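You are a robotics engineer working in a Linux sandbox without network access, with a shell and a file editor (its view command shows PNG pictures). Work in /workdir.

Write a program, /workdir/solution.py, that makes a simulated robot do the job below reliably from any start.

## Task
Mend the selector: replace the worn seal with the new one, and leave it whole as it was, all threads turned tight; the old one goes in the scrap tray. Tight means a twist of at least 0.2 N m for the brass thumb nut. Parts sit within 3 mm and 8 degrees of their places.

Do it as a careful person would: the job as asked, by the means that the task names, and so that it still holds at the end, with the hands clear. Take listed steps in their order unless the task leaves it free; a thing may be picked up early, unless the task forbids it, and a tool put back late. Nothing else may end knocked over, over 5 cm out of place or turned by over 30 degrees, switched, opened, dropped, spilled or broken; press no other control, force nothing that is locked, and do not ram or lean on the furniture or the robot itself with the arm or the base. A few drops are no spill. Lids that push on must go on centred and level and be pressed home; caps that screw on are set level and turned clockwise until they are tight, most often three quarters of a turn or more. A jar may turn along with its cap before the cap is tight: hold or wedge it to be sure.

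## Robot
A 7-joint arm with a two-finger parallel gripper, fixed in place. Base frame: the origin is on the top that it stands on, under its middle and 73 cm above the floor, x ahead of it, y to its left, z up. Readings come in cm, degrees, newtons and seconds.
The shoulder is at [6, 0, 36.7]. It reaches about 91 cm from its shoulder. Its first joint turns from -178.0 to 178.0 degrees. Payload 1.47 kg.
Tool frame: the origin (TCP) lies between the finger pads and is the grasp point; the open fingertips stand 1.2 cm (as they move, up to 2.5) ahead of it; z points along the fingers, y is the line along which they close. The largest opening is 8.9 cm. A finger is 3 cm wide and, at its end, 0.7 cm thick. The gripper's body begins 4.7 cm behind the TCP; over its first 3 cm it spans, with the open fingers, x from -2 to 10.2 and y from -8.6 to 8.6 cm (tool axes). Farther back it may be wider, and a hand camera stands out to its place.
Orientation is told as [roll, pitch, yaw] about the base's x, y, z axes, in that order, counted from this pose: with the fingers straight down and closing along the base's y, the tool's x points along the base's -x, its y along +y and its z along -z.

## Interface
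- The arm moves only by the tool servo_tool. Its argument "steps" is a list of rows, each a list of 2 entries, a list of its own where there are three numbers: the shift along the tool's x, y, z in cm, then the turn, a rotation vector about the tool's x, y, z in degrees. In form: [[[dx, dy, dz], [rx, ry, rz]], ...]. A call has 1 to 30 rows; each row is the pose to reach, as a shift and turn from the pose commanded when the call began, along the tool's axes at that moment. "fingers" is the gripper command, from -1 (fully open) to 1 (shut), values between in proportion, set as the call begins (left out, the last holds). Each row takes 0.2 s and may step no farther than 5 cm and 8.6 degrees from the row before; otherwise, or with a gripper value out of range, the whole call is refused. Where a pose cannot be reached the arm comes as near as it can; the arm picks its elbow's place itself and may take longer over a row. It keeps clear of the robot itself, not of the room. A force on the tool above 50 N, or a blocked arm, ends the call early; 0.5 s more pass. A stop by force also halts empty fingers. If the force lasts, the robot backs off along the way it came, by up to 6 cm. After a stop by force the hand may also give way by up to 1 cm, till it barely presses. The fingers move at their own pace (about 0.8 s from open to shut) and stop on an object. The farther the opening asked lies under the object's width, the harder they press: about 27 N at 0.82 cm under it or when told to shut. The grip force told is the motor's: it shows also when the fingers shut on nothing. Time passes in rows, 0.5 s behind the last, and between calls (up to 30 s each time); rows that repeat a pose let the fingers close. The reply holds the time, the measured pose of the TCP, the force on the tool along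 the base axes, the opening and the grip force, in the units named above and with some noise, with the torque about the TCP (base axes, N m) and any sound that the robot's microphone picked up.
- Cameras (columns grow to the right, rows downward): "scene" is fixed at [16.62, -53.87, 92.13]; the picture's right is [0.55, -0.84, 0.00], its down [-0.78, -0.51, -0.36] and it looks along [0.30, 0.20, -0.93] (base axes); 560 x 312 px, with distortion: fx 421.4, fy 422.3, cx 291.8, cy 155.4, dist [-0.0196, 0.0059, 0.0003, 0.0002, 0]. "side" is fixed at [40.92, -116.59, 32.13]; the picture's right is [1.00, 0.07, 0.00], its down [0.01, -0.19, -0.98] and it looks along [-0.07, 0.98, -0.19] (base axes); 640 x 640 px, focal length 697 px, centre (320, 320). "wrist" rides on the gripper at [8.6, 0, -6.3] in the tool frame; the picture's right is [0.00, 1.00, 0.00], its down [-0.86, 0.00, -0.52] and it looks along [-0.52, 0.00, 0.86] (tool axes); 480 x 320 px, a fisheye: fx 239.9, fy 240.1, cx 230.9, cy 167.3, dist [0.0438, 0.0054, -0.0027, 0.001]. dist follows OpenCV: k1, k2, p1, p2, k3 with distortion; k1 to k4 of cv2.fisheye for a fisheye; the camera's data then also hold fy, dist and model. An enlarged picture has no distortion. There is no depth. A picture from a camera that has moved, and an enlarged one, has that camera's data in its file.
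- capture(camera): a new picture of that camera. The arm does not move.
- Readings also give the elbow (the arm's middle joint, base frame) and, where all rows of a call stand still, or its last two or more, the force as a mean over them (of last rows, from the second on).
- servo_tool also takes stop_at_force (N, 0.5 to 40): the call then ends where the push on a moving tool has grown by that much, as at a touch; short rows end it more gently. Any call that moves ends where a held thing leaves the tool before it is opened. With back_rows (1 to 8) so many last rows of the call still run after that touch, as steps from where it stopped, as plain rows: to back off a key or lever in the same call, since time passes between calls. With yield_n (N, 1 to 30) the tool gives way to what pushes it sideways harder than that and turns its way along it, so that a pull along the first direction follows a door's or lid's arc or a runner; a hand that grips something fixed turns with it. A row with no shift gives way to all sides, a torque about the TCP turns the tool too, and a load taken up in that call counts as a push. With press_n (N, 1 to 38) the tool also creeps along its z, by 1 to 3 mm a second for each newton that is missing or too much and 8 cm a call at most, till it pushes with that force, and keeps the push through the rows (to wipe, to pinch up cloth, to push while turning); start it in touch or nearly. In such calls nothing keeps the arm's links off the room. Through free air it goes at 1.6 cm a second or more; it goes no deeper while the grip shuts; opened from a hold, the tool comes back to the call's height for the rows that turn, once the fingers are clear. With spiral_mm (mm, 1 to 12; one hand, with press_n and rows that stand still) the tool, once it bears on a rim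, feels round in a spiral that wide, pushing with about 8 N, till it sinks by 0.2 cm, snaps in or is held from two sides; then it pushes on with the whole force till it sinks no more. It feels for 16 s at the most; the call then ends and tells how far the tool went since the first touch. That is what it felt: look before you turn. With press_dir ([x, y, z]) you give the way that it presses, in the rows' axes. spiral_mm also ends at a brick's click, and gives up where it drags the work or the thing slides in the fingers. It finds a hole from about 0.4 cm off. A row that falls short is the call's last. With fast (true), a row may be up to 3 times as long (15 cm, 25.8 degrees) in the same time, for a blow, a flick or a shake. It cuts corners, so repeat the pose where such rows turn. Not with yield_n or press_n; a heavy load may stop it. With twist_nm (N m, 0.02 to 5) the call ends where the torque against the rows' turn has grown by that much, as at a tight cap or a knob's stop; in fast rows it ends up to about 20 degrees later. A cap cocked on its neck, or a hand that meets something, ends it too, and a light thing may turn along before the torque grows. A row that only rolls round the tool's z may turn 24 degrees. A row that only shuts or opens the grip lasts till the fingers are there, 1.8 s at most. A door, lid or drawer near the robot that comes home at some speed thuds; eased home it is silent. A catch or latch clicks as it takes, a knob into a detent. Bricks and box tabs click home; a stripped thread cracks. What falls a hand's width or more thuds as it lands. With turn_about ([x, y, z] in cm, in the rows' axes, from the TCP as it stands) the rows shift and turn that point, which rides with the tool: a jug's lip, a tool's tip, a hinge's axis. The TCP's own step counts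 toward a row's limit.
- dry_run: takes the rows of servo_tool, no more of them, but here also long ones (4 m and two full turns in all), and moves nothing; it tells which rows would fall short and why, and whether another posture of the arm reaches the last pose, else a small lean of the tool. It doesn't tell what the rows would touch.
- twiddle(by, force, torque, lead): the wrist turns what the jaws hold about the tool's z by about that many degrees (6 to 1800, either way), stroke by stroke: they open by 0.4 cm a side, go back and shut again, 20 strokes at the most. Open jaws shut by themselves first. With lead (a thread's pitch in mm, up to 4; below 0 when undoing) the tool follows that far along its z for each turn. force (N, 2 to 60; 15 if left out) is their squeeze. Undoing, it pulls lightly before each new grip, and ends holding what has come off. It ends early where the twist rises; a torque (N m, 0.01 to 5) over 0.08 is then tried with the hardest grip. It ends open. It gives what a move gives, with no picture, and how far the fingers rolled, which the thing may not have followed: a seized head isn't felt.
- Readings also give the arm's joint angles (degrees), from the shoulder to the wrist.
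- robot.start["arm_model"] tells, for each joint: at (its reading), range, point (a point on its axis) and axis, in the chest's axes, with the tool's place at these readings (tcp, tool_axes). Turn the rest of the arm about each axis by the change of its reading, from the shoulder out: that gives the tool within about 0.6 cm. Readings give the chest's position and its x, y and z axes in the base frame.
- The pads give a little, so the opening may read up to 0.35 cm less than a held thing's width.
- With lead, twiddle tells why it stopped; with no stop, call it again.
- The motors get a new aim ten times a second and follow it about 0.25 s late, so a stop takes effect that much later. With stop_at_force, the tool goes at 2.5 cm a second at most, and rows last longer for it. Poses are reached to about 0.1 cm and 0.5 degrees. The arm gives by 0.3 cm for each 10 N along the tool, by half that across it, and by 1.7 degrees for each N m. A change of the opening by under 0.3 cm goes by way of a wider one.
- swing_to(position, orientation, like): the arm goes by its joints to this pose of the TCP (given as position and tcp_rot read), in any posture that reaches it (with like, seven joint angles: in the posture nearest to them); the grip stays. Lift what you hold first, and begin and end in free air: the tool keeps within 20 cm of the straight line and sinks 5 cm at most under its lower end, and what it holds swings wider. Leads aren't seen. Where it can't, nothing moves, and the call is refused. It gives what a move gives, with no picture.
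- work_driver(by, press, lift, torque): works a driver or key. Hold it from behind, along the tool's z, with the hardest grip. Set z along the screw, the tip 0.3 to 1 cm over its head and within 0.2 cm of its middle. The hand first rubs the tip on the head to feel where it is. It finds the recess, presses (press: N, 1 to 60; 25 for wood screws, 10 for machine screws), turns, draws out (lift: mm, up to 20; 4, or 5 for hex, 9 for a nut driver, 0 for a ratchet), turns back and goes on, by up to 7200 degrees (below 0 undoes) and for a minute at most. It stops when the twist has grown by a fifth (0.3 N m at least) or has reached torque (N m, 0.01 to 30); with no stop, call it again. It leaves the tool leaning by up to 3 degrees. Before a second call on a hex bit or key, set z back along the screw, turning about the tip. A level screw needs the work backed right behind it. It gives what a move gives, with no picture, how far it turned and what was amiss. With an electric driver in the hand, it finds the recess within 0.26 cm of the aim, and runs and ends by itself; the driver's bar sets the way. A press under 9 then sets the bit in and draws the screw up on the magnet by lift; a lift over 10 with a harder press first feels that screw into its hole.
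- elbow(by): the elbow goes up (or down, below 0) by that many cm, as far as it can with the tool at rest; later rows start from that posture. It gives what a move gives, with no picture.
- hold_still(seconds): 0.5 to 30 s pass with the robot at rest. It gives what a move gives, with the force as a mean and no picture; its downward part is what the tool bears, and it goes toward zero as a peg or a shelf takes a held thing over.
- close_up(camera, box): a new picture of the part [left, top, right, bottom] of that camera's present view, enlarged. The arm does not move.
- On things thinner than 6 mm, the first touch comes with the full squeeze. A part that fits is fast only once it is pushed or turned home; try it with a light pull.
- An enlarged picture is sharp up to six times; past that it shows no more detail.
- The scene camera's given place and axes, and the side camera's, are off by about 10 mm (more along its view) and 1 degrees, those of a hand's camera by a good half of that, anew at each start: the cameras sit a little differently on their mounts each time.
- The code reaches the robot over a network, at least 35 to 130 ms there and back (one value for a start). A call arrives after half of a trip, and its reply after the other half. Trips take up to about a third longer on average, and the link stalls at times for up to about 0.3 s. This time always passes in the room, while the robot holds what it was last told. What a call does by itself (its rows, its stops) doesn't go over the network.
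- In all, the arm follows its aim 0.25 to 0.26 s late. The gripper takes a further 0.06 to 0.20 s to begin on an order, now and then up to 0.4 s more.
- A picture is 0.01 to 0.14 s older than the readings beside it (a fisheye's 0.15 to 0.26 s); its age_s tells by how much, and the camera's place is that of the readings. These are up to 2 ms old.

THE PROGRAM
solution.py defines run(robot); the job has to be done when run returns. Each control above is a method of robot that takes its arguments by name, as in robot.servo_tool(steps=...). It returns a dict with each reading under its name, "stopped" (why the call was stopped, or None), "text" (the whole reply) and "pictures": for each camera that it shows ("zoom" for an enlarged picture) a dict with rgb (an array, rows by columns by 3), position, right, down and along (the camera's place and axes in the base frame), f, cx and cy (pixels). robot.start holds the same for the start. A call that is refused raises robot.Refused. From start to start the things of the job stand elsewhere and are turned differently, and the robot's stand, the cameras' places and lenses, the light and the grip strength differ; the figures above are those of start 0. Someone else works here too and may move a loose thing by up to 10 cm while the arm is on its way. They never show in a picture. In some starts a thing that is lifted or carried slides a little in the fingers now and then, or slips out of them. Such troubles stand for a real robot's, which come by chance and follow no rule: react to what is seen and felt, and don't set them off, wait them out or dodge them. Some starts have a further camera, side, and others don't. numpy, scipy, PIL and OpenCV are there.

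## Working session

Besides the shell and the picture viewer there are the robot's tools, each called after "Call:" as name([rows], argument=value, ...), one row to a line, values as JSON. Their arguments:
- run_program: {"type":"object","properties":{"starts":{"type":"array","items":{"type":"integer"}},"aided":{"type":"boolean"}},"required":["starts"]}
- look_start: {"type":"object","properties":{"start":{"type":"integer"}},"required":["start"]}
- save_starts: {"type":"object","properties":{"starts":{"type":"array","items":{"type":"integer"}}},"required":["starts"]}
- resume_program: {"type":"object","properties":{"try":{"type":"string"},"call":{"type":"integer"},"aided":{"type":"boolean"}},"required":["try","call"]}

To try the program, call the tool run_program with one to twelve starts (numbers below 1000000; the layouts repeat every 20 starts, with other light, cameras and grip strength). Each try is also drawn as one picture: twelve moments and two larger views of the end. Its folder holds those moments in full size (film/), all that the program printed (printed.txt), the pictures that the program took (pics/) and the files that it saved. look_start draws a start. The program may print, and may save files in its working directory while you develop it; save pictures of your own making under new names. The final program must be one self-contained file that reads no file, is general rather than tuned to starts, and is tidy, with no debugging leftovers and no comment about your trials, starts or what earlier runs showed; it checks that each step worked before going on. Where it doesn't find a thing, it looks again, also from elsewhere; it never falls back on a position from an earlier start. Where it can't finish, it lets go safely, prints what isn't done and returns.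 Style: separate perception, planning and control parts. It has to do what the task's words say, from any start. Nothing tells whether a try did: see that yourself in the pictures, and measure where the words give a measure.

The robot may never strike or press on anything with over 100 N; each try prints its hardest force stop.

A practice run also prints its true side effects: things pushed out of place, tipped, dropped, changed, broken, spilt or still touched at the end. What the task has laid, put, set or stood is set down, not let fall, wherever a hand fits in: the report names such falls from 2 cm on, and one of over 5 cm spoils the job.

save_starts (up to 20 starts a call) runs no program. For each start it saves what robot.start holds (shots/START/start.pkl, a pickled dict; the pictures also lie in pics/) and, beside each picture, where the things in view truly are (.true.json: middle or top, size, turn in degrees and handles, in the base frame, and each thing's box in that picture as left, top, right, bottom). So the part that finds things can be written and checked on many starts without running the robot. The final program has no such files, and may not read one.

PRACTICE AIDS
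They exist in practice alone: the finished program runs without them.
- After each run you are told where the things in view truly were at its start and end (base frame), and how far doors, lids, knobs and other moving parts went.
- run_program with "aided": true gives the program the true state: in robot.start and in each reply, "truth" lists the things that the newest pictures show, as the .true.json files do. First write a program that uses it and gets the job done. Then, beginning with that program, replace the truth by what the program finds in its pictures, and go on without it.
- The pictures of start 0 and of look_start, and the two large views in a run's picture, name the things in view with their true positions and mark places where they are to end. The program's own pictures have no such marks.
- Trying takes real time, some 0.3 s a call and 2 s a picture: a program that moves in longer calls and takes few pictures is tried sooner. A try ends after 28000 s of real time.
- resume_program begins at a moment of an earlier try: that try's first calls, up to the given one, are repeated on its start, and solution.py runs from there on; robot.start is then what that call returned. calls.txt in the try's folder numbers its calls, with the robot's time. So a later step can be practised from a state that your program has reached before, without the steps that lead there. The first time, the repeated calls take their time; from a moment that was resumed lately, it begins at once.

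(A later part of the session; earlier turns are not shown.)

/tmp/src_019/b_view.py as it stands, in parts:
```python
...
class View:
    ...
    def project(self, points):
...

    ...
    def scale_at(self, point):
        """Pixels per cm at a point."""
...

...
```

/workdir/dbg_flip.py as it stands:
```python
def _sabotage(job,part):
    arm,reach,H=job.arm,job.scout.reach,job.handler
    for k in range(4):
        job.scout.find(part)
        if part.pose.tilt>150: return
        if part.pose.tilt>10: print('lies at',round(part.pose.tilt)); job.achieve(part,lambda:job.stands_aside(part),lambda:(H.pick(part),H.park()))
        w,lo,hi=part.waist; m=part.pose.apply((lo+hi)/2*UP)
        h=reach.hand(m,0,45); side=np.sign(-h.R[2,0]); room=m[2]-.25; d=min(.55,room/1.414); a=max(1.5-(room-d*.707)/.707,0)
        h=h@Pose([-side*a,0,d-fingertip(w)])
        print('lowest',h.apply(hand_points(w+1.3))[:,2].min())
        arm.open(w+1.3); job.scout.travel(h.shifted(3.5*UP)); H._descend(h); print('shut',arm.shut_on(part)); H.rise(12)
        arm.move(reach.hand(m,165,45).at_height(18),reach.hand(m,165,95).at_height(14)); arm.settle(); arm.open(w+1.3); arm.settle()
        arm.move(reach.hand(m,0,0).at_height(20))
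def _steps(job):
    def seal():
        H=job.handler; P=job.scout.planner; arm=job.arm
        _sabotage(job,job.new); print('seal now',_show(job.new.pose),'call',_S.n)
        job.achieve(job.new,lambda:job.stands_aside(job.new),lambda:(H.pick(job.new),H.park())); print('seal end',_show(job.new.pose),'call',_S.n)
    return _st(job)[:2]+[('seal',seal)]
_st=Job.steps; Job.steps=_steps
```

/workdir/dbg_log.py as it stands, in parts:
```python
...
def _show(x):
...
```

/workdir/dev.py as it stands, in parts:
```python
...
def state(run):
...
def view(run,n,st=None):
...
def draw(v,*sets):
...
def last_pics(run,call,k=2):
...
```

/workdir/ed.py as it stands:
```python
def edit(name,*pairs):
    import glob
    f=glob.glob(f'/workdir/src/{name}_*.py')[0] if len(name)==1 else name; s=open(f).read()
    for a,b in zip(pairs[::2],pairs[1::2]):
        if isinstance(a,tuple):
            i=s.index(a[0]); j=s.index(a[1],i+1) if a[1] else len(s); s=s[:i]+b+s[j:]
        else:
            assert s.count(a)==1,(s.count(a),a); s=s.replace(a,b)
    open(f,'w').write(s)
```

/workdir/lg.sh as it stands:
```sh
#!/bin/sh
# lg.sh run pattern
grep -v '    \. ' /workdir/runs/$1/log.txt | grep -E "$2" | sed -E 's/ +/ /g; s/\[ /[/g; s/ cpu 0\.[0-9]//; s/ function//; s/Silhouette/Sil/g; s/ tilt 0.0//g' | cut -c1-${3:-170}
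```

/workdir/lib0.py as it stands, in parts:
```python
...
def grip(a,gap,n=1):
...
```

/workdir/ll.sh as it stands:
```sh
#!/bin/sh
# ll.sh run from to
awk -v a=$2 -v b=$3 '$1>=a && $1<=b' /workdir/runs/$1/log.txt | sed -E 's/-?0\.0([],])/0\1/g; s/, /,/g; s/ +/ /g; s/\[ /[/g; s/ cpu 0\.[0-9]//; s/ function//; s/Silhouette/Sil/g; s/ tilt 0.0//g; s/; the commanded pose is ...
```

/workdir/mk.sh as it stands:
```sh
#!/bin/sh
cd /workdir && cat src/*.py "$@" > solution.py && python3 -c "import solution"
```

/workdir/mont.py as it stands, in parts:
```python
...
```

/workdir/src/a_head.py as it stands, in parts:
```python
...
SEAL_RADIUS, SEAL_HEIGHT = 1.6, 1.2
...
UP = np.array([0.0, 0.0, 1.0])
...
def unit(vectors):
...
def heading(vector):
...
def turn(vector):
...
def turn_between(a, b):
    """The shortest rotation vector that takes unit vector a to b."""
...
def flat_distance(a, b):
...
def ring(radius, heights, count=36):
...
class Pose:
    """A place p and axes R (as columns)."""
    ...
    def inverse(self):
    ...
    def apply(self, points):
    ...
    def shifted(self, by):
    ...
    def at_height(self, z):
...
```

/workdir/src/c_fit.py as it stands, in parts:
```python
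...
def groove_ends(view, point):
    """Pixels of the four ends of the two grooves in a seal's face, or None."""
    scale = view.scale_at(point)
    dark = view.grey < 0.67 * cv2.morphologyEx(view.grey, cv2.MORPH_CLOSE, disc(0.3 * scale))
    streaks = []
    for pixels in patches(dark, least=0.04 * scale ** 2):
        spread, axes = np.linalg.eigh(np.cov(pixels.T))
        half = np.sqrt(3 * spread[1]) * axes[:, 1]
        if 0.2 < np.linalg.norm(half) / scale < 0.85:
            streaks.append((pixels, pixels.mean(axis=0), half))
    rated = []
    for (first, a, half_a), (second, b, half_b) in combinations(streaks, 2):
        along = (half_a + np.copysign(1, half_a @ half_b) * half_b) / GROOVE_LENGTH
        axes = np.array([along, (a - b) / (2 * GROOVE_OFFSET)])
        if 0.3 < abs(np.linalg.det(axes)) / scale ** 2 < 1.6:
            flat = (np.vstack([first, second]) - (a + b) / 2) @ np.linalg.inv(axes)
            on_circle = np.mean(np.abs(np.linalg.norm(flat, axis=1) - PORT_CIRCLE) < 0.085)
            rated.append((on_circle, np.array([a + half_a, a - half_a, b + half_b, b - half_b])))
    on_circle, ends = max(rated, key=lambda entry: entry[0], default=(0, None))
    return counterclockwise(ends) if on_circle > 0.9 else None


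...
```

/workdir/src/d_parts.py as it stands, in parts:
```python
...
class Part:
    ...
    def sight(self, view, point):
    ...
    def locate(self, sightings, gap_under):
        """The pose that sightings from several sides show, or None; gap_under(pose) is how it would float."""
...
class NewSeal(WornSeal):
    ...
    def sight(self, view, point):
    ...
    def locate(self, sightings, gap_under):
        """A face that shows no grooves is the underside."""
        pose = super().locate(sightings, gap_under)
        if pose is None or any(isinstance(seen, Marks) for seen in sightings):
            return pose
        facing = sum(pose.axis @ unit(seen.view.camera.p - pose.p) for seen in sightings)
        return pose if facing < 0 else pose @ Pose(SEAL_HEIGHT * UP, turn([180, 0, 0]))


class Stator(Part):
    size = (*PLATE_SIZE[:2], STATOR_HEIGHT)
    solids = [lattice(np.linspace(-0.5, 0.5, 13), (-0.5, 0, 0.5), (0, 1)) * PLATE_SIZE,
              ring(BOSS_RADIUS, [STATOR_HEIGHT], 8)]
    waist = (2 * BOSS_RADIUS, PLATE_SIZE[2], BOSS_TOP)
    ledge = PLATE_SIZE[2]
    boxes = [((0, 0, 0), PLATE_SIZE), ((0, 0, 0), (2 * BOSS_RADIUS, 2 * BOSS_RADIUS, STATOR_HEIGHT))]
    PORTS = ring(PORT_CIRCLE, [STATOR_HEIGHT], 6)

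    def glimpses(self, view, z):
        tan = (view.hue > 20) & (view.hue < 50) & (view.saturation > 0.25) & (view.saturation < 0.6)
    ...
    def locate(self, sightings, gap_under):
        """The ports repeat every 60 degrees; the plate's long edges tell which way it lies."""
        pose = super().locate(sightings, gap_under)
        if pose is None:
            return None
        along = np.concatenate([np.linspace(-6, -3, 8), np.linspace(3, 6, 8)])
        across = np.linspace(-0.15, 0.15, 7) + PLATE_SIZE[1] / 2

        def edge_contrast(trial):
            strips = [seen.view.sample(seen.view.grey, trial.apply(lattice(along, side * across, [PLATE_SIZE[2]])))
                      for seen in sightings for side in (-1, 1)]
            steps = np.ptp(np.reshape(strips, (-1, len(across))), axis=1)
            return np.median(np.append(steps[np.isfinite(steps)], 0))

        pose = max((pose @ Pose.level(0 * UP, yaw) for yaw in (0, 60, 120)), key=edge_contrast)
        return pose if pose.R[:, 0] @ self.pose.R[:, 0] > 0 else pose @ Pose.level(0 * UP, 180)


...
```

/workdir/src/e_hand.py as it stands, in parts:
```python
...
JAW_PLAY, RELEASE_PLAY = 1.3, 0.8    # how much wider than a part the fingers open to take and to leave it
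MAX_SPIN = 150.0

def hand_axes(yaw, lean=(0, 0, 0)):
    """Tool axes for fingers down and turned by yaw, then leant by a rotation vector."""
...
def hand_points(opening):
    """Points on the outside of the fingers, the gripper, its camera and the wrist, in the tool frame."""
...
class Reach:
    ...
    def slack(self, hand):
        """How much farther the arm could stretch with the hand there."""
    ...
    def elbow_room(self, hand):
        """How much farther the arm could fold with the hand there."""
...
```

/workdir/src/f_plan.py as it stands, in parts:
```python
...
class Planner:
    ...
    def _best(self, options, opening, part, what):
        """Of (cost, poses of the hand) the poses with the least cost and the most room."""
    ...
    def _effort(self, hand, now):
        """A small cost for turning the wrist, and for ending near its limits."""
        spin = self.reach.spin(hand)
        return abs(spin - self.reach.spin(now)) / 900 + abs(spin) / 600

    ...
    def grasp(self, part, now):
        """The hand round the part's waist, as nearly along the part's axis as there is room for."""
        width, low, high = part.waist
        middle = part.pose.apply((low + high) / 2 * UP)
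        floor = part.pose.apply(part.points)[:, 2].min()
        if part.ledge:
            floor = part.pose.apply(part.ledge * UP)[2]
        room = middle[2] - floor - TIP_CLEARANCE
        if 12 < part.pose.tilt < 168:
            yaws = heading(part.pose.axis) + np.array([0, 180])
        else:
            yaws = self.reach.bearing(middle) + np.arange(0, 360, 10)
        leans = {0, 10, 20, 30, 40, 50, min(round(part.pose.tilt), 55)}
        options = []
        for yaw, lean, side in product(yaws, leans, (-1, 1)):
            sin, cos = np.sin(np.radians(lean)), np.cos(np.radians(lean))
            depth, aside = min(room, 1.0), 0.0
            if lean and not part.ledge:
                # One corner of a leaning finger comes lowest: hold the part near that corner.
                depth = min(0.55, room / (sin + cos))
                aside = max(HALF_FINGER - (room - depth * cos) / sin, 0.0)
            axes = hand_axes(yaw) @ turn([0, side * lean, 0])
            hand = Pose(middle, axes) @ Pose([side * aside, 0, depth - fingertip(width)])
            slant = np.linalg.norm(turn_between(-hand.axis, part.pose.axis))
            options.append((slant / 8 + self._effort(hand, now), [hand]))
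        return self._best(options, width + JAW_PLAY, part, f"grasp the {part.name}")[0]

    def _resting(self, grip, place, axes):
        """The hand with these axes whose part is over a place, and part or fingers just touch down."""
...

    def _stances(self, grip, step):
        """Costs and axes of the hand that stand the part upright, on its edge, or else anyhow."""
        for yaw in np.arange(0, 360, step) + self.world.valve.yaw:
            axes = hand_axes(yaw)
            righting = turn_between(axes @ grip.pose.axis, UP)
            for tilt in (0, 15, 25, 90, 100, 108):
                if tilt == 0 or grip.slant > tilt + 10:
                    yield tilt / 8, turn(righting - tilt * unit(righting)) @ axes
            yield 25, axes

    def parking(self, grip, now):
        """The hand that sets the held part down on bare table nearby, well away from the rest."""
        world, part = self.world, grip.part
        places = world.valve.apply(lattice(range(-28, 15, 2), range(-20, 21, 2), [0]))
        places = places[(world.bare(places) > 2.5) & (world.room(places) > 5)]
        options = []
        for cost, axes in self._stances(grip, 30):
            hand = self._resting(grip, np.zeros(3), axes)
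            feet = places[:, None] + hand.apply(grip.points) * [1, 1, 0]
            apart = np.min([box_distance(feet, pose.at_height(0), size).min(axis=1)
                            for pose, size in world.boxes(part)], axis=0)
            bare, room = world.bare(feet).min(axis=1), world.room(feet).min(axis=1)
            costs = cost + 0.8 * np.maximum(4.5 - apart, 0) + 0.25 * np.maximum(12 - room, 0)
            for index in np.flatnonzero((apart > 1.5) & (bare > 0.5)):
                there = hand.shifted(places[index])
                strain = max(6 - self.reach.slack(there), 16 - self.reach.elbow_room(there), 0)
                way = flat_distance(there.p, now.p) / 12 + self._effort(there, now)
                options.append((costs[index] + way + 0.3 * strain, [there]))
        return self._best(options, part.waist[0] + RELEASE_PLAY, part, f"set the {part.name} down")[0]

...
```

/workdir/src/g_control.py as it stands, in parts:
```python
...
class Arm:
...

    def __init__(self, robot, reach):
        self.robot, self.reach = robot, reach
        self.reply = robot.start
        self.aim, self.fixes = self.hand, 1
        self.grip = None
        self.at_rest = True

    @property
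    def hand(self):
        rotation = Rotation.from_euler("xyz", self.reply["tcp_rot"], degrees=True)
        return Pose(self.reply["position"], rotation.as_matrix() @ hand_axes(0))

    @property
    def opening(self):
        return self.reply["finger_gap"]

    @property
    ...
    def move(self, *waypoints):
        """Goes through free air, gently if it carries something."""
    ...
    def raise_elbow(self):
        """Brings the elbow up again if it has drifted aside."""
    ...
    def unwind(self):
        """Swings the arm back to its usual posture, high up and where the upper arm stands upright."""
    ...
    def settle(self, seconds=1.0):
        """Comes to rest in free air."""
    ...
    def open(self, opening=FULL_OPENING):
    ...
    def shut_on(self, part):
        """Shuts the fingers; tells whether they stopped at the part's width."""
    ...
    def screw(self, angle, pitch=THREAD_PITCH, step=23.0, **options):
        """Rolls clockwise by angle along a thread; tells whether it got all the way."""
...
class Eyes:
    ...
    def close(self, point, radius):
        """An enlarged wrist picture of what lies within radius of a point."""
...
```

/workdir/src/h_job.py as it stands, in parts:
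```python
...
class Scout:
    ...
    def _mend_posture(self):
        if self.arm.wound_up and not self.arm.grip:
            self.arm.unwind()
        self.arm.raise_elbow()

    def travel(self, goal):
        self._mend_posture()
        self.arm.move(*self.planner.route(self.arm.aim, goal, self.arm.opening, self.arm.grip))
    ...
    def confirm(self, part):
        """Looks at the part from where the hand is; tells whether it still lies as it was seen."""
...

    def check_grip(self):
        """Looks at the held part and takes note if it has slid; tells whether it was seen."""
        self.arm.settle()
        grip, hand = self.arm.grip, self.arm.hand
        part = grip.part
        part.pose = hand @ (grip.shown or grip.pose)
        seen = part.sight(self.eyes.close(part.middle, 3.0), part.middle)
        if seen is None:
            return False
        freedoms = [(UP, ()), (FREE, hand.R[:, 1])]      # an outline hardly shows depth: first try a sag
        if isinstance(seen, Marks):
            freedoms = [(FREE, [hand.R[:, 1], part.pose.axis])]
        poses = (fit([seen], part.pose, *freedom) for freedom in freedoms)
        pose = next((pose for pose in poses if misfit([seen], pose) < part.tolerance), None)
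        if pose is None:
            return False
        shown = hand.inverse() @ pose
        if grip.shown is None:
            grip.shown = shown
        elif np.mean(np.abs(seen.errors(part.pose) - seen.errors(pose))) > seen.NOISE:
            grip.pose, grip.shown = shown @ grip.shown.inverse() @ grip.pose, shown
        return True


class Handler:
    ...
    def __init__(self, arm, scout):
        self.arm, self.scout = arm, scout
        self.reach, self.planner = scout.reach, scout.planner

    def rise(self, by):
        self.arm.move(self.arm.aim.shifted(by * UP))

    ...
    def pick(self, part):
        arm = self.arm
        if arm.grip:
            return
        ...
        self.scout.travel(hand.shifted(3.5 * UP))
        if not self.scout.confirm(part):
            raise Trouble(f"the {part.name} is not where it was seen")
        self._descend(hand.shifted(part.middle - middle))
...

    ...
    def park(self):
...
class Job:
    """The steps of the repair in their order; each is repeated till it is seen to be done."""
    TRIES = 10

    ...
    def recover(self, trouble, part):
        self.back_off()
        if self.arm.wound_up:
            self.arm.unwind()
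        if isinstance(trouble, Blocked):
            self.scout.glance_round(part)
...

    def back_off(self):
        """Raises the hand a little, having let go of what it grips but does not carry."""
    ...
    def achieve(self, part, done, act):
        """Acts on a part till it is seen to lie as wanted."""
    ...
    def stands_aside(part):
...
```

View /tmp/m1.png

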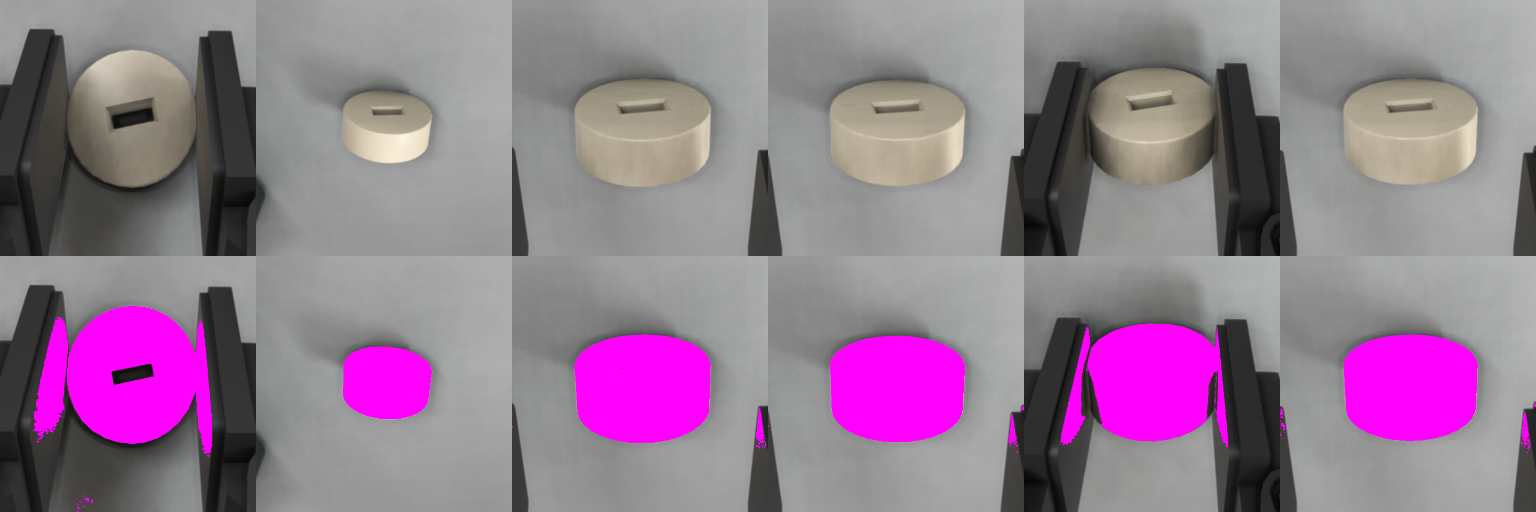

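```bash
cd /workdir && cat > /tmp/v.py <<'E'
import sys; sys.path.insert(0,'/workdir')
from dev import *
run='044_start9'; valve=state(run)[2]
for c in (144,156,206):
    v=view(run,last_pics(run,c,1)[0]); p=valve.apply([-4.7,-10.9,1.6]); s=NewSeal('n').sight(v,p); print(type(s).__name__,s.pixels.min(0),s.pixels.max(0),v.project(p),v.scale_at(p),v.size)
E
python3 /tmp/v.py
```

```text
Marks [  1.91  281.665] [477.656 348.974] [249.082 157.528] 80.70709828254357 [480 480]
Silhouette [117. 149.] [368. 348.] [248.356 158.079] 79.84300553100634 [480 480]
Marks [  2.356 284.647] [478.179 383.49 ] [246.854  88.791] 81.14040352359187 [480 480]
```

```bash
cd /workdir && cat > /tmp/e.py <<'E'
import sys; sys.path.insert(0,'/workdir')
from ed import edit
edit('c',
'''        if 0.3 < abs(np.linalg.det(axes)) / scale ** 2 < 1.6:
''','''        most, least = np.linalg.svd(axes)[1] / scale
        if 0.6 < most < 1.6 and least > 0.3:
''')
edit('d',
('        """A face that shows no grooves','\n\nclass Stator'),'''        """Without grooves in sight, a seal that lies flat is upside down, and one on edge faces as before."""
        pose = super().locate(sightings, gap_under)
        if pose is None or any(isinstance(seen, Marks) for seen in sightings):
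            return pose
        expected = (self.pose or Pose()).axis - 2 * UP
        return pose if pose.axis @ expected > 0 else pose @ Pose(SEAL_HEIGHT * UP, turn([180, 0, 0]))
''')
edit('f',
('    def _stances(self','    def parking('),'''    def _stances(self, grip):
        """Costs and poses of the hand that stand the part on the origin: upright, on edge, or else anyhow.

        A part on edge is taken up again by a leaning hand, whose pose is added so that it gets room too.
        """
        origin = np.zeros(3)
        for yaw in np.arange(0, 360, 30) + self.world.valve.yaw:
            axes = hand_axes(yaw)
            top = axes @ grip.pose.axis
            righting = turn_between(top, UP)
            leaning = Pose(1.5 * UP, hand_axes(heading(top), -MAX_LEAN * unit(righting))) @ Pose(-2 * UP)
            for tilt in (0, 15, 25, 90, 100, 108):
                if tilt % 90 == 0 or grip.slant > tilt + 10:
                    hand = self._resting(grip, origin, turn(righting - tilt * unit(righting)) @ axes)
                    if tilt < 90 or grip.slant > 45:
                        yield tilt / 8, [hand] if tilt < 90 else [hand, leaning]
            yield 25, [self._resting(grip, origin, axes)]

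''',
'''        for cost, axes in self._stances(grip, 30):
            hand = self._resting(grip, np.zeros(3), axes)
            feet = places[:, None] + hand.apply(grip.points) * [1, 1, 0]
''','''        for cost, hands in self._stances(grip):
            feet = places[:, None] + hands[0].apply(grip.points) * [1, 1, 0]
''',
('                there = hand.shifted(places[index])','        return self._best(options, part.waist[0] + RELEASE'),
'''                there = [hand.shifted(places[index]) for hand in hands]
                strain = max(6 - self.reach.slack(there[0]), 16 - self.reach.elbow_room(there[0]), 0)
                way = flat_distance(there[0].p, now.p) / 12 + self._effort(there[0], now)
                options.append((costs[index] + way + 0.3 * strain, there))
''',
'min(round(part.pose.tilt), 55)','min(round(part.pose.tilt), MAX_LEAN)')
edit('e','MAX_SPIN = 150.0','MAX_SPIN, MAX_LEAN = 150.0, 55.0')
E
python3 /tmp/e.py; python3 - <<'E'
s=open('/workdir/dbg_flip.py').read()
i=s.index('def _steps')
s=s[:i]+'''def _steps(job):
    def flip(part):
        H=job.handler
        _sabotage(job,part); print(part.name,'now',_show(part.pose),'call',_S.n)
        job.achieve(part,lambda:job.stands_aside(part),lambda:(H.pick(part),H.park())); print('end',_show(part.pose),'call',_S.n)
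    return _st(job)[:2]+[('seal',lambda:flip(job.new))]+_st(job)[2:3]+[('nut',lambda:flip(job.nuts[0]))]
_st=Job.steps; Job.steps=_steps
'''
s=s.replace("        print('lowest',h.apply(hand_points(w+1.3))[:,2].min())\n","").replace("print('shut',arm.shut_on(part))","arm.shut_on(part)")
s=s.replace("        h=reach.hand(m,0,45);","        P=part.pose; part.pose=P@Pose(hi*UP+lo*UP,turn([180,0,0])); part.solids=[ring(w/2,[lo,hi+lo])]; hh=job.scout.planner.grasp(part,arm.aim); del part.solids; part.pose=P\n        h=reach.hand(m,0,45);").replace("        arm.open(w+1.3); job","        h=hh; arm.open(w+1.3); job")
open('/workdir/dbg_flip.py','w').write(s)
E
./mk.sh dbg_log.py dbg_flip.py
```

```text
(no output)
```

Call:
run_program(starts=[9,15,2], aided=true)

```text
start 9: the program ran to its end; ended at 346 s after 171 calls; force stops 0; side effects: none; picture: runs/045_start9/film.png
truly, at the start (base frame, cm): new seal middle [35.2, -48.0, 0.6], turned 88.0 degrees; stator head middle [41.4, -32.2, 8.0], turned -45.0 degrees; brass thumb nut middle [37.3, -28.1, 8.1], turned -45.0 degrees; brass thumb nut middle [45.5, -36.3, 8.1], turned -45.0 degrees; worn seal middle [41.4, -32.2, 5.9], turned -45.0 degrees; scrap tray top [61.1, -46.9, 0.4], turned -47.0 degrees; leaflet middle [63.7, -18.0, 13.3], turned -29.0 degrees; filter cartridge middle [23.7, 22.3, 3.5], turned -45.0 degrees; filter cartridge middle [26.5, 25.1, 3.5], turned -45.0 degrees; reagent tube middle [20.9, 19.4, 3.2], turned -45.0 degrees; reagent tube middle [18.0, 16.6, 3.2], turned -45.0 degrees; pipette tip middle [15.2, 13.8, 3.0], turned -45.0 degrees
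truly, at the end (base frame, cm): new seal middle [40.6, -46.3, 0.6], turned 28.0 degrees; stator head middle [41.4, -32.2, 8.0], turned -45.0 degrees; brass thumb nut middle [37.3, -28.1, 8.1], turned -45.0 degrees; brass thumb nut middle [45.5, -36.3, 8.1], turned -45.0 degrees; worn seal middle [41.4, -32.2, 5.9], turned -45.0 degrees; scrap tray top [61.1, -46.9, 0.4], turned -47.0 degrees; scrap tray middle [61.1, -46.9, 1.4], turned -47.0 degrees; leaflet middle [63.7, -18.0, 13.3], turned -29.0 degrees
lies at 90
Trouble: a move fell short (out of reach).
Trouble: a move fell short (out of reach).
Trouble: a move fell short (out of reach).
Trouble: a move fell short (out of reach).
Trouble: something lies where the new seal was to go.
Trouble: a move fell short (out of reach).
Trouble: it found no way there; nothing moved.
Trouble: a move fell short (out of reach).
Trouble: a move fell short (out of reach).
Stopped: 10 tries failed. Not done: seal; take the near nut off; nut.

start 15: the program ran to its end; ended at 322 s after 202 calls; force stops 0; side effects: none; picture: runs/045_start15/film.png
truly, at the start (base frame, cm): new seal middle [60.6, -22.8, 0.6], turned 1.0 degrees; stator head middle [52.0, -35.7, 8.0], turned -45.0 degrees; brass thumb nut middle [47.9, -31.6, 8.1], turned -45.0 degrees; brass thumb nut middle [56.1, -39.8, 8.1], turned -45.0 degrees; scrap tray top [67.2, -43.9, 0.4], turned -141.0 degrees; leaflet middle [74.2, -12.4, 13.3], turned -44.0 degrees; pipette tip middle [25.8, 10.3, 3.0], turned -45.0 degrees; pipette tip middle [23.0, 7.4, 3.0], turned -45.0 degrees; reagent tube middle [28.6, 13.1, 3.2], turned -45.0 degrees; reagent tube middle [31.5, 15.9, 3.2], turned -45.0 degrees; filter cartridge middle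 [34.3, 18.7, 3.5], turned -45.0 degrees; filter cartridge middle [37.1, 21.6, 3.5], turned -45.0 degrees
truly, at the end (base frame, cm): new seal middle [64.6, -25.8, 1.6], turned -39.0 degrees; stator head middle [52.0, -35.7, 8.0], turned -45.0 degrees; brass thumb nut middle [47.9, -31.6, 8.1], turned -45.0 degrees; brass thumb nut middle [56.1, -39.8, 8.1], turned -45.0 degrees; scrap tray top [67.2, -43.9, 0.4], turned -141.0 degrees; leaflet middle [74.2, -12.4, 13.3], turned -44.0 degrees; scrap tray middle [67.2, -43.9, 1.4], turned -141.0 degrees
lies at 90
Trouble: the new seal is not where it was seen.
Trouble: the new seal is not where it was seen.
Trouble: the new seal is not where it was seen.
Trouble: the new seal is not where it was seen.
Trouble: the new seal is not where it was seen.
Trouble: the new seal is not where it was seen.
Trouble: the new seal is not where it was seen.
Trouble: the new seal is not where it was seen.
Trouble: the new seal is not where it was seen.
Trouble: the new seal is not where it was seen.
Stopped: 10 tries failed. Not done: seal; take the near nut off; nut.

start 2: the program ran to its end; ended at 106 s after 69 calls; force stops 0; side effects: none; picture: runs/045_start2/film.png
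truly, at the start (base frame, cm): new seal middle [39.9, -16.3, 0.6], turned -136.0 degrees; stator head middle [41.4, -32.2, 8.0], turned -45.0 degrees; brass thumb nut middle [37.3, -28.1, 8.1], turned -45.0 degrees; brass thumb nut middle [45.5, -36.3, 8.1], turned -45.0 degrees; worn seal middle [41.4, -32.2, 5.9], turned -45.0 degrees; scrap tray top [57.5, -37.2, 0.4], turned -48.0 degrees; scrap tray middle [57.5, -37.2, 1.4], turned -48.0 degrees
truly, at the end (base frame, cm): new seal middle [43.5, -25.4, 0.6], turned -30.0 degrees; stator head middle [41.4, -32.2, 8.0], turned -45.0 degrees; brass thumb nut middle [37.3, -28.1, 8.1], turned -45.0 degrees; brass thumb nut middle [45.5, -36.3, 8.1], turned -45.0 degrees; worn seal middle [41.4, -32.2, 5.9], turned -45.0 degrees; scrap tray top [57.5, -37.2, 0.4], turned -48.0 degrees; leaflet middle [65.7, -17.1, 13.3], turned -47.0 degrees; scrap tray middle [57.5, -37.2, 1.4], turned -48.0 degrees
Stopped: a move fell short (out of reach). Not done: seal; take the near nut off; nut.
```

```bash
cd /workdir && cat > lo.sh <<'E'
#!/bin/sh
# lo.sh run from [n]: compact log
/workdir/lg.sh $1 'locate \[|confirm|grasp|parking|_touch|fit d|RAISED' 330 | awk -v a=$2 '$1>=a' | sed -E 's/grasp \[.*\] ->/grasp/; s/parking \[.*\] ->/parking/; s/confirm \[.*\] ->/confirm/; s/ shown.*//; s/_touch_down .*->/touch/; s/^([0-9]+) [0-9.]+/\1/; s/([0-9]\.[0-9]{2})[0-9]/\1/g' | head -${3:-40} | cut -c1-120
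E
chmod +x lo.sh; ./lo.sh 045_start9 70 22; grep -E 'out of reach' runs/045_start9/log.txt runs/045_start2/log.txt| grep servo | sed -E 's/.*log.txt: *([0-9]+).* p (\[[^]]*\]).*j7/\1 \2 j7/; s/out of reach, approached as far as the arm can//' | cut -c1-220; ./lo.sh 045_start15 76 14
```

```text
 87 142.0 locate [[Sil Sil]] -> P([-0.95 -7.92 1.56 ] yaw 113.1 tilt 90.0) 0.01
 93 149.6 locate [[Sil Sil]] -> P([0.10 -7.46 1.53 ] yaw 114.4 tilt 90.0) 0.02
 93 149.6 grasp P([-1.05 -7.98 3.38] yaw 24.4 tilt 160.0) spin 31
 97 156.6 fit d [-0.02 0.03 -0.02 ] rot [-0.41 0.00 1.15 ] mis 0.02 chg 0.02
 97 156.6 confirm True
102 fit d [0.08 0.72 0.03] rot [8.81 -0. -23.95] mis 0.41 chg 0.29
102 confirm False
105 parking P([-1.36 -11.65 3.48] yaw -149.9 tilt 159.8) spin -139 cpu 4.0
110 touch -0.03
119 locate [[Sil Sil]] -> P([-1.60 -11.54 1.54] yaw 69.9 tilt 90.0) 0.01
119 grasp P([-3.40 -12.59 2.86] yaw 30.3 tilt 125.0) spin 43
123 fit d [0.00 0.04 0.00] rot [-0.15 0. 0.10] mis 0.00 chg 0.01
123 confirm True
128 fit d [0.07 0.38 0.09] rot [-1.89 0.00 1.32] mis 1.03 chg 0.24
128 confirm False
131 parking P([-3.28 -10.42 2.88] yaw -30.0 tilt 160.0) spin -20 cpu 2.2
135 parking P([-6.10 -9.10 2.59] yaw -150.0 tilt 177.0) spin -141 cpu 3.6
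136 park RAISED Trouble('a move fell short (out of reach)')
137 parking P([1.89 -11.10 2.59] yaw -150.0 tilt 177.0) spin -140 cpu 3.4
138 park RAISED Trouble('a move fell short (out of reach)')
139 parking P([-2.10 -11.10 2.59] yaw -150.0 tilt 177.0) spin -139 cpu 3.7
140 park RAISED Trouble('a move fell short (out of reach)')
136 [31.39, -36.6, 7.8] j7 175.5  [': row 10 (row 10: joint 6, 7 at its end (1 is at the shoulder); short by 0.1 cm and 3.0 degrees)'] J [-22, 91, -81, 82] E 35
138 [31.12, -36.53, 11.19] j7 175.2  [': row 3 (row 3: joint 6, 7 at its end (1 is at the shoulder); short by 0.6 cm and 5.0 degrees)'] J [-21, 86, -81, 85] E 38
140 [30.78, -36.47, 14.57] j7 175.0  [': row 3 (row 3: joint 6, 7 at its end (1 is at the shoulder); short by 0.5 cm and 6.0 degrees)'] J [-20, 81, -81, 87] E 41
142 [30.63, -36.21, 18.05] j7 175.1  [': row 2 (row 2: joint 6, 7 at its end (1 is at the shoulder); short by 0.8 cm and 3.0 degrees)'] J [-19, 77, -82, 88] E 43
143 [30.4, -36.1, 20.22] j7 175.1  [': row 6 (row 6: joint 6, 7 at its end (1 is at the shoulder); short by 0.5 cm and 0.0 degrees)'] J [-19, 72, -81, 88] E 45
158 [39.98, -30.74, 31.88] j7 175.6  [': row 7 (row 7: joint 6, 7 at its end (1 is at the shoulder); short by 0.1 cm and 4.0 degrees)'] J [1, 63, -94, 87] E 50
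159 [39.81, -30.77, 32.83] j7 175.1  [': row 3 (row 3: joint 6, 7 at its end (1 is at the shoulder); short by 0.6 cm and 0.0 degrees)'] J [1, 62, -94, 87] E 51
163 [42.49, -35.2, 33.88] j7 175.3  [': row 7 (row 7: joint 6, 7 at its end (1 is at the shoulder); short by 0.8 cm and 3.0 degrees)'] J [-15, 58, -78, 63] E 51
164 [42.26, -35.24, 34.71] j7 175.1  [': row 3 (row 3: joint 6, 7 at its end (1 is at the shoulder); short by 0.6 cm and 0.0 degrees)'] J [-15, 57, -79, 63] E 52
165 [41.72, -45.1, 17.79] j7 115.4  [': row 15 (row 15: joint 6 at its end (1 is at the shoulder); short by 0.7 cm and 2.0 degrees)'] J [-41, 80, -69, 27] E 40
166 [40.04, -44.61, 13.34] j7 175.6  [': row 13 (row 13: joint 7 at its end (1 is at the shoulder); short by 0.4 cm and 6.0 degrees)'] J [-28, 90, -92, 57] E 37
168 [40.16, -44.41, 4.82] j7 176.0  [': row 28 (row 28: joint 7 at its end (1 is at the shoulder); short by 0.3 cm and 1.0 degrees)'] J [-29, 93, -82, 54] E 34
67 [39.73, -16.23, 16.9] j7 -175.1  [': row 15 (row 15: joint 2, 7 at its end (1 is at the shoulder); short by 0.3 cm and 7.0 degrees)'] J [82, 118, -73, 172] E 22
69 [39.81, -16.03, 18.53] j7 -175.7  [': row 5 (row 5: joint 2, 7 at its end (1 is at the shoulder); short by 0.6 cm and 1.0 degrees)'] J [80, 118, -79, 172] E 22
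 82 129.2 locate [[Sil Sil]] -> P([1.82 16.52 1.51] yaw 6.7 tilt 90.0) 0.01
 88 136.5 locate [[Sil Sil]] -> P([1.85 16.53 1.53] yaw 6.4 tilt 90.0) 0.01
 88 136.5 grasp P([1.88 16.27 3.47] yaw -83.6 tilt 170.0) spin -105
 92 144.0 fit d [0.46 -1.01 0.60] rot [7.90 -0.07 -44.37] mis 1.02 chg 0.64
 92 144.0 confirm False
 92 144.0 pick RAISED Trouble('the new seal is not where it was seen')
100 locate [[Sil Sil]] -> P([1.97 15.38 1.61] yaw 5.2 tilt 90.0) 0.01
100 grasp P([1.88 16.32 3.55] yaw -84.8 tilt 170.0) spin -106
104 fit d [-0.09 0.07 -0.07] rot [-0.44 -0.00 2.57] mis 1.17 chg 0.06
104 confirm False
104 pick RAISED Trouble('the new seal is not where it was seen')
112 locate [[Sil Sil]] -> P([1.95 15.38 1.56] yaw 5.6 tilt 90.0) 0.01
112 grasp P([1.86 16.31 3.50] yaw -84.4 tilt 170.0) spin -106
116 fit d [-0.24 0.37 -0.09] rot [-5.39 0.10 30.93] mis 1.34 chg 0.25
```

```bash
cd /workdir && cat > vm.py <<'E'
from dev import *
ims=[]; M={'cream':cream_masks,'brass':brass_masks,'brown':brown_masks}[sys.argv[1]]
for a in sys.argv[2:]:
  run,*calls=a.split(',')
  for c in calls:
    v=view(run,last_pics(run,int(c),1)[0]); m,o=M(v); im=draw(v); im2=im.copy(); im2[o]=(0,255,0); im2[m]=(255,0,255); ims.append(np.vstack([cv2.resize(x,(220,220)) for x in (im,im2)]))
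cv2.imwrite('/tmp/m1.png',np.hstack(ims))
E
python3 vm.py cream 045_start15,92,104,116 045_start9,102,128,135
```

```text
(no output)
```

View /tmp/m1.png

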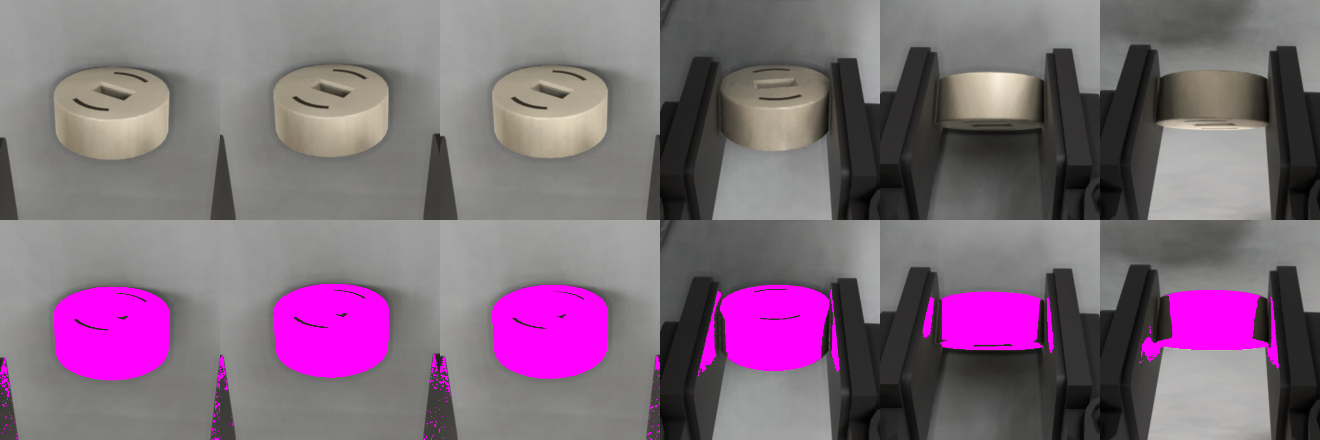

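```bash
cd /workdir && cat > /tmp/e.py <<'E'
import sys; sys.path.insert(0,'/workdir')
from ed import edit
edit('f',
'''        """A small cost for turning the wrist, and for ending near its limits."""
''','''        """A small cost for turning the wrist, and a large one for ending near its limits."""
''',
'/ 900 + abs(spin) / 600','/ 900 + abs(spin) / 600 + max(abs(spin) - 100, 0) / 20')
edit('g',
'''    @property
    def wound_up''','''    def free_wrist(self):
        """Rolls back if the last joint is at its end."""
        last_joint = self.reply["joint angles"][6]
        if abs(last_joint) > 168:
            self.screw(-np.copysign(90, last_joint), pitch=0, step=8)

    @property
    def wound_up''')
edit('h',
'''        self.back_off()
        if self.arm.wound_up:''','''        self.back_off()
        self.arm.free_wrist()
        self.arm.raise_elbow()
        if self.arm.wound_up:''',
'''        if self.arm.wound_up and not self.arm.grip:
            self.arm.unwind()
        self.arm.raise_elbow()
''','''        self.arm.raise_elbow()
        if self.arm.wound_up and not self.arm.grip:
            self.arm.unwind()
''',
'''        self.reach, self.planner = scout.reach, scout.planner

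''','''        self.reach, self.planner = scout.reach, scout.planner
        self.doubted = None     # where a part was last looked for in vain from over it

''',
'''        if not self.scout.confirm(part):
            raise Trouble''','''        measured_again = self.doubted is not None and np.linalg.norm(middle - self.doubted) < 0.2
        if not self.scout.confirm(part) and not measured_again:
            self.doubted = middle
            raise Trouble''',
('    def check_grip(self):','        freedoms = [(UP'),'''    def check_grip(self):
        """Looks at a part that is held straight, and takes note if it has slid."""
        self.arm.settle()
        grip, hand = self.arm.grip, self.arm.hand
        part = grip.part
        part.pose = hand @ (grip.shown or grip.pose)
        seen = part.sight(self.eyes.close(part.middle, 3.0), part.middle) if grip.slant < 25 else None
        if seen is None:
            return
''',
'''        if pose is None:
            return False
        shown =''','''        if pose is None:
            return
        shown =''',
''' @ grip.pose, shown
        return True
''',''' @ grip.pose, shown
''',
'TRIES = 10','TRIES = 15')
edit('/workdir/dbg_flip.py','arm.move(reach.hand(m,165,45).at_height(18),reach.hand(m,165,95).at_height(14))','m=job.world.valve.apply([4,-13,0]); arm.move(reach.hand(m,0,0).at_height(18)); arm.raise_elbow(); arm.move(reach.hand(m,90,0).at_height(18)); arm.raise_elbow(); g=arm.aim@Pose(0*UP,turn([0,-88*np.sign(-hh.R[2,0])*-1,0])); arm.move(g.at_height(14))')
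E
python3 /tmp/e.py; python3 - <<'E'
import sys; sys.path.insert(0,'/workdir')
from dev import *
hh=Pose(0*UP,hand_axes(0)@turn([0,55,0])); print(hh.R[2,0]); gp=hh.inverse()
g=Pose(0*UP,hand_axes(0))@Pose(0*UP,turn([0,-88*np.sign(-hh.R[2,0])*-1,0])); print((g@gp).tilt)
E
./mk.sh dbg_log.py dbg_flip.py
```

```text
0.8191520442889918
143.0
```

Call:
run_program(starts=[9,16,2], aided=true)

```text
start 9: the program ran to its end; ended at 437 s after 256 calls; force stops 1, the hardest at 80 N; side effects: none; picture: runs/046_start9/film.png
truly, at the start (base frame, cm): new seal middle [35.2, -48.0, 0.6], turned 88.0 degrees; stator head middle [41.4, -32.2, 8.0], turned -45.0 degrees; brass thumb nut middle [37.3, -28.1, 8.1], turned -45.0 degrees; brass thumb nut middle [45.5, -36.3, 8.1], turned -45.0 degrees; worn seal middle [41.4, -32.2, 5.9], turned -45.0 degrees; scrap tray top [61.1, -46.9, 0.4], turned -47.0 degrees; leaflet middle [63.7, -18.0, 13.3], turned -29.0 degrees; filter cartridge middle [23.7, 22.3, 3.5], turned -45.0 degrees; filter cartridge middle [26.5, 25.1, 3.5], turned -45.0 degrees; reagent tube middle [20.9, 19.4, 3.2], turned -45.0 degrees; reagent tube middle [18.0, 16.6, 3.2], turned -45.0 degrees; pipette tip middle [15.2, 13.8, 3.0], turned -45.0 degrees
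truly, at the end (base frame, cm): new seal middle [34.2, -39.4, 0.6], turned -180.0 degrees; stator head middle [41.4, -32.1, 8.0], turned -45.0 degrees; brass thumb nut middle [73.7, -36.1, 0.8], turned -145.0 degrees; brass thumb nut middle [45.5, -36.3, 8.1], turned -43.0 degrees; worn seal middle [41.4, -32.2, 5.9], turned -44.0 degrees; scrap tray top [61.1, -46.9, 0.4], turned -47.0 degrees; scrap tray middle [61.1, -46.9, 1.4], turned -47.0 degrees; leaflet middle [63.7, -18.0, 13.3], turned -29.0 degrees
new seal now P([10.955 -7.938  1.248] yaw 42.2 tilt 180.0) call 92
end P([  0.005 -10.17    0.007] yaw 45.3 tilt 0.0) call 145
Stopped: a move fell short (stopped in row 14: the force on the tool passed its limit at 80 N (the readings are from after the stop); the commanded pose is now the measured one). Not done: nut.

start 16: the program ran to its end; ended at 90 s after 59 calls; force stops 0; side effects: none; picture: runs/046_start16/film.png
truly, at the start (base frame, cm): new seal middle [42.1, -34.0, 0.6], turned 145.0 degrees; stator head middle [44.9, -28.6, 8.0], turned -45.0 degrees; brass thumb nut middle [40.8, -24.5, 8.1], turned -45.0 degrees; brass thumb nut middle [49.0, -32.7, 8.1], turned -45.0 degrees; worn seal middle [44.9, -28.6, 5.9], turned -45.0 degrees; scrap tray top [57.4, -45.2, 0.4], turned -10.0 degrees; leaflet middle [59.5, -9.9, 13.3], turned -49.0 degrees; scrap tray middle [57.4, -45.2, 1.4], turned -10.0 degrees
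truly, at the end (base frame, cm): new seal middle [34.4, -41.1, 0.6], turned 170.0 degrees; stator head middle [44.9, -28.6, 8.0], turned -45.0 degrees; brass thumb nut middle [40.8, -24.5, 8.1], turned -45.0 degrees; brass thumb nut middle [49.0, -32.7, 8.1], turned -45.0 degrees; worn seal middle [44.9, -28.6, 5.9], turned -45.0 degrees; scrap tray top [57.4, -45.2, 0.4], turned -10.0 degrees; scrap tray middle [57.4, -45.2, 1.4], turned -10.0 degrees; leaflet middle [59.5, -9.9, 13.3], turned -49.0 degrees
Stopped: a move fell short (stopped in row 14: the held thing left the tool; the commanded pose is now the measured one). Not done: seal; take the near nut off; nut.

start 2: the program ran to its end; ended at 460 s after 269 calls; force stops 1, the hardest at 55 N; side effects: none; picture: runs/046_start2/film.png
truly, at the start (base frame, cm): new seal middle [39.9, -16.3, 0.6], turned -136.0 degrees; stator head middle [41.4, -32.2, 8.0], turned -45.0 degrees; brass thumb nut middle [37.3, -28.1, 8.1], turned -45.0 degrees; brass thumb nut middle [45.5, -36.3, 8.1], turned -45.0 degrees; worn seal middle [41.4, -32.2, 5.9], turned -45.0 degrees; scrap tray top [57.5, -37.2, 0.4], turned -48.0 degrees; scrap tray middle [57.5, -37.2, 1.4], turned -48.0 degrees
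truly, at the end (base frame, cm): new seal middle [34.4, -39.4, 0.6], turned 105.0 degrees; stator head middle [41.4, -32.2, 8.0], turned -44.0 degrees; brass thumb nut middle [43.9, -43.3, 0.8], turned -68.0 degrees; brass thumb nut middle [45.5, -36.3, 8.0], turned -94.0 degrees; worn seal middle [41.4, -32.2, 5.9], turned -44.0 degrees; scrap tray top [57.5, -37.2, 0.4], turned -48.0 degrees; scrap tray middle [57.5, -37.2, 1.4], turned -48.0 degrees; leaflet middle [65.7, -17.1, 13.3], turned -47.0 degrees
new seal now P([  3.523 -11.057   1.221] yaw 43.3 tilt 180.0) call 108
end P([  0.136 -10.04    0.015] yaw 150.0 tilt 0.0) call 161
Stopped: a move fell short (stopped in row 13: the force on the tool passed its limit at 55 N (the readings are from after the stop); the commanded pose is now the measured one). Not done: nut.
```

```bash
cd /workdir && for r in 046_start9 046_start2; do n=$(grep 'passed its limit' runs/$r/log.txt | head -1 | awk '{print $1}'); ./ll.sh $r $((n-5)) $n 400 | sed -E 's/ F \[.*j7/ j7/; s/\(the readings.*stop\)//' | cut -c1-190; ./lo.sh $r $((n-30)) 8; done
```

```text
249 419.1 . servo 7 [-1.39,0,0.98,0,0,0] {'stop_at_force': 4.0} p [26.18,-31.89,2.92] j7 -92.2 J [-154,75,44,150] E 40
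250 420.2 . servo 1 [0,0,0,0,0,0] {'fingers': 1.0} p [26.17,-31.91,2.92] j7 -92.6 J [-154,76,44,150] E 40
251 422.2 . servo 7 [9.83,0,-6.88,0,0,0] p [26.06,-31.88,14.95] j7 -79.6 J [-169,62,66,161] E 49
252 426.0 . servo 16 [8.36,11.13,6.61,-24.03,-51.33,46.17] p [34.98,-44.22,18.06] j7 13.7 J [-88,26,34,113] E 61
253 429.3 . servo 14 [0,0,0,0,0,-90] p [34.99,-44.14,17.99] j7 -68.4 J [-101,32,49,113] E 60
254 432.6 . servo 14 [0,0,4.0,0,-88.0,0] p [35.24,-44.37,15.51] j7 -31.0 row 14: the force on the tool passed its limit at 80 N  J [-46,56,19,89] E 49
226 parking P([-10.02 -9.99 3.27] yaw -0.0 tilt 179.9) spin 11 cpu 1.1
230 touch 0.04
239 locate [[Sil Sil]] -> P([-10.03 -9.97 0.04] yaw 45.9) 0.01
245 locate [[Sil Sil]] -> P([-10.06 -9.98 0.00] yaw 50.6) 0.01
245 grasp P([-10.92 -10.66 2.94] yaw 38.6 tilt 125.0) spin 51
262 442.3 . servo 7 [-1.39,0,0.98,0,0,0] {'stop_at_force': 4.0} p [27.71,-33.43,2.97] j7 -94.2 J [-148,78,45,152] E 39
263 443.5 . servo 1 [0,0,0,0,0,0] {'fingers': 1.0} p [27.7,-33.43,2.96] j7 -94.2 J [-148,78,45,152] E 39
264 445.5 . servo 7 [9.83,0,-6.88,0,0,0] p [27.69,-33.31,14.93] j7 -79.0 J [-160,59,65,164] E 50
265 448.9 . servo 14 [8.24,8.36,6.51,-19.5,-52.6,37.47] p [35.02,-44.23,17.99] j7 10.2 J [-80,24,25,114] E 62
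266 452.3 . servo 14 [0,0,0,0,0,-90] p [35.04,-44.24,17.98] j7 -71.9 J [-95,29,42,113] E 60
267 455.3 . servo 14 [0,0,4.0,0,-88.0,0] p [35.02,-44.29,14.82] j7 -30.9 row 13: the force on the tool passed its limit at 55 N  J [-45,52,16,91] E 51
237 parking P([-7.98 -10.00 2.95] yaw -30.0 tilt 179.7) spin -19 cpu 1.2
243 touch 0.12
252 locate [[Sil Sil]] -> P([-7.87 -10.01 0.07] yaw 46.9) 0.02
258 locate [[Sil Sil]] -> P([-7.89 -10.01 0.04] yaw 43.1) 0.02
258 grasp P([-8.84 -10.53 2.98] yaw 28.9 tilt 125.0) spin 41
```

View /workdir/runs/046_start9/film.png

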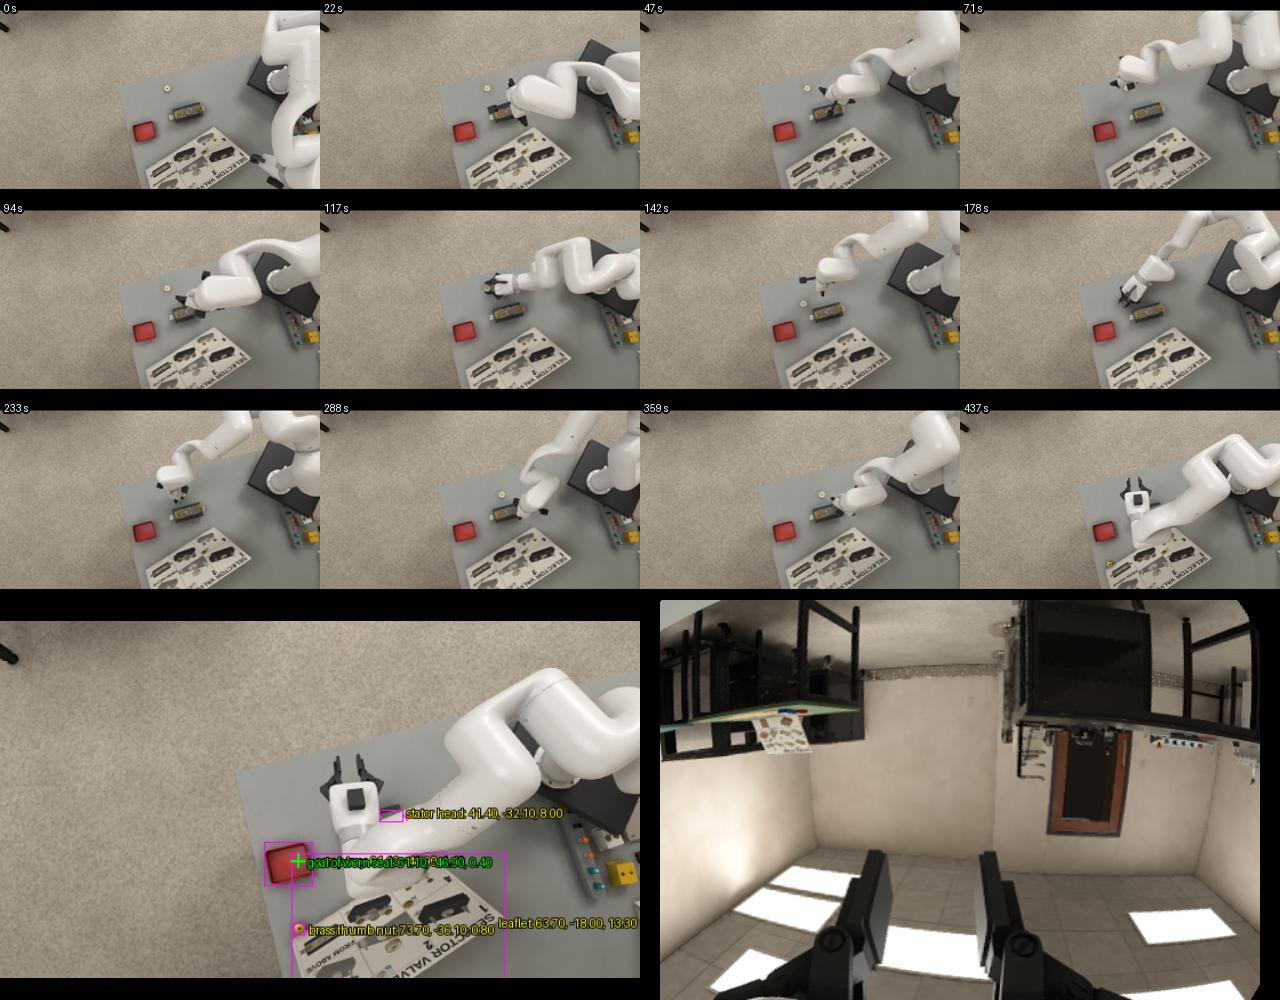

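```bash
cd /workdir && sed -i "s/arm.move(reach.hand(m,90,0)/arm.move(reach.hand(m,-90,0)/; s/+\[('seal',lambda:flip(job.new))\]//; s/valve.apply(\[4,-13,0\])/valve.apply([2,-10,0])/" dbg_flip.py && ./mk.sh dbg_log.py dbg_flip.py
```

```text
(no output)
```

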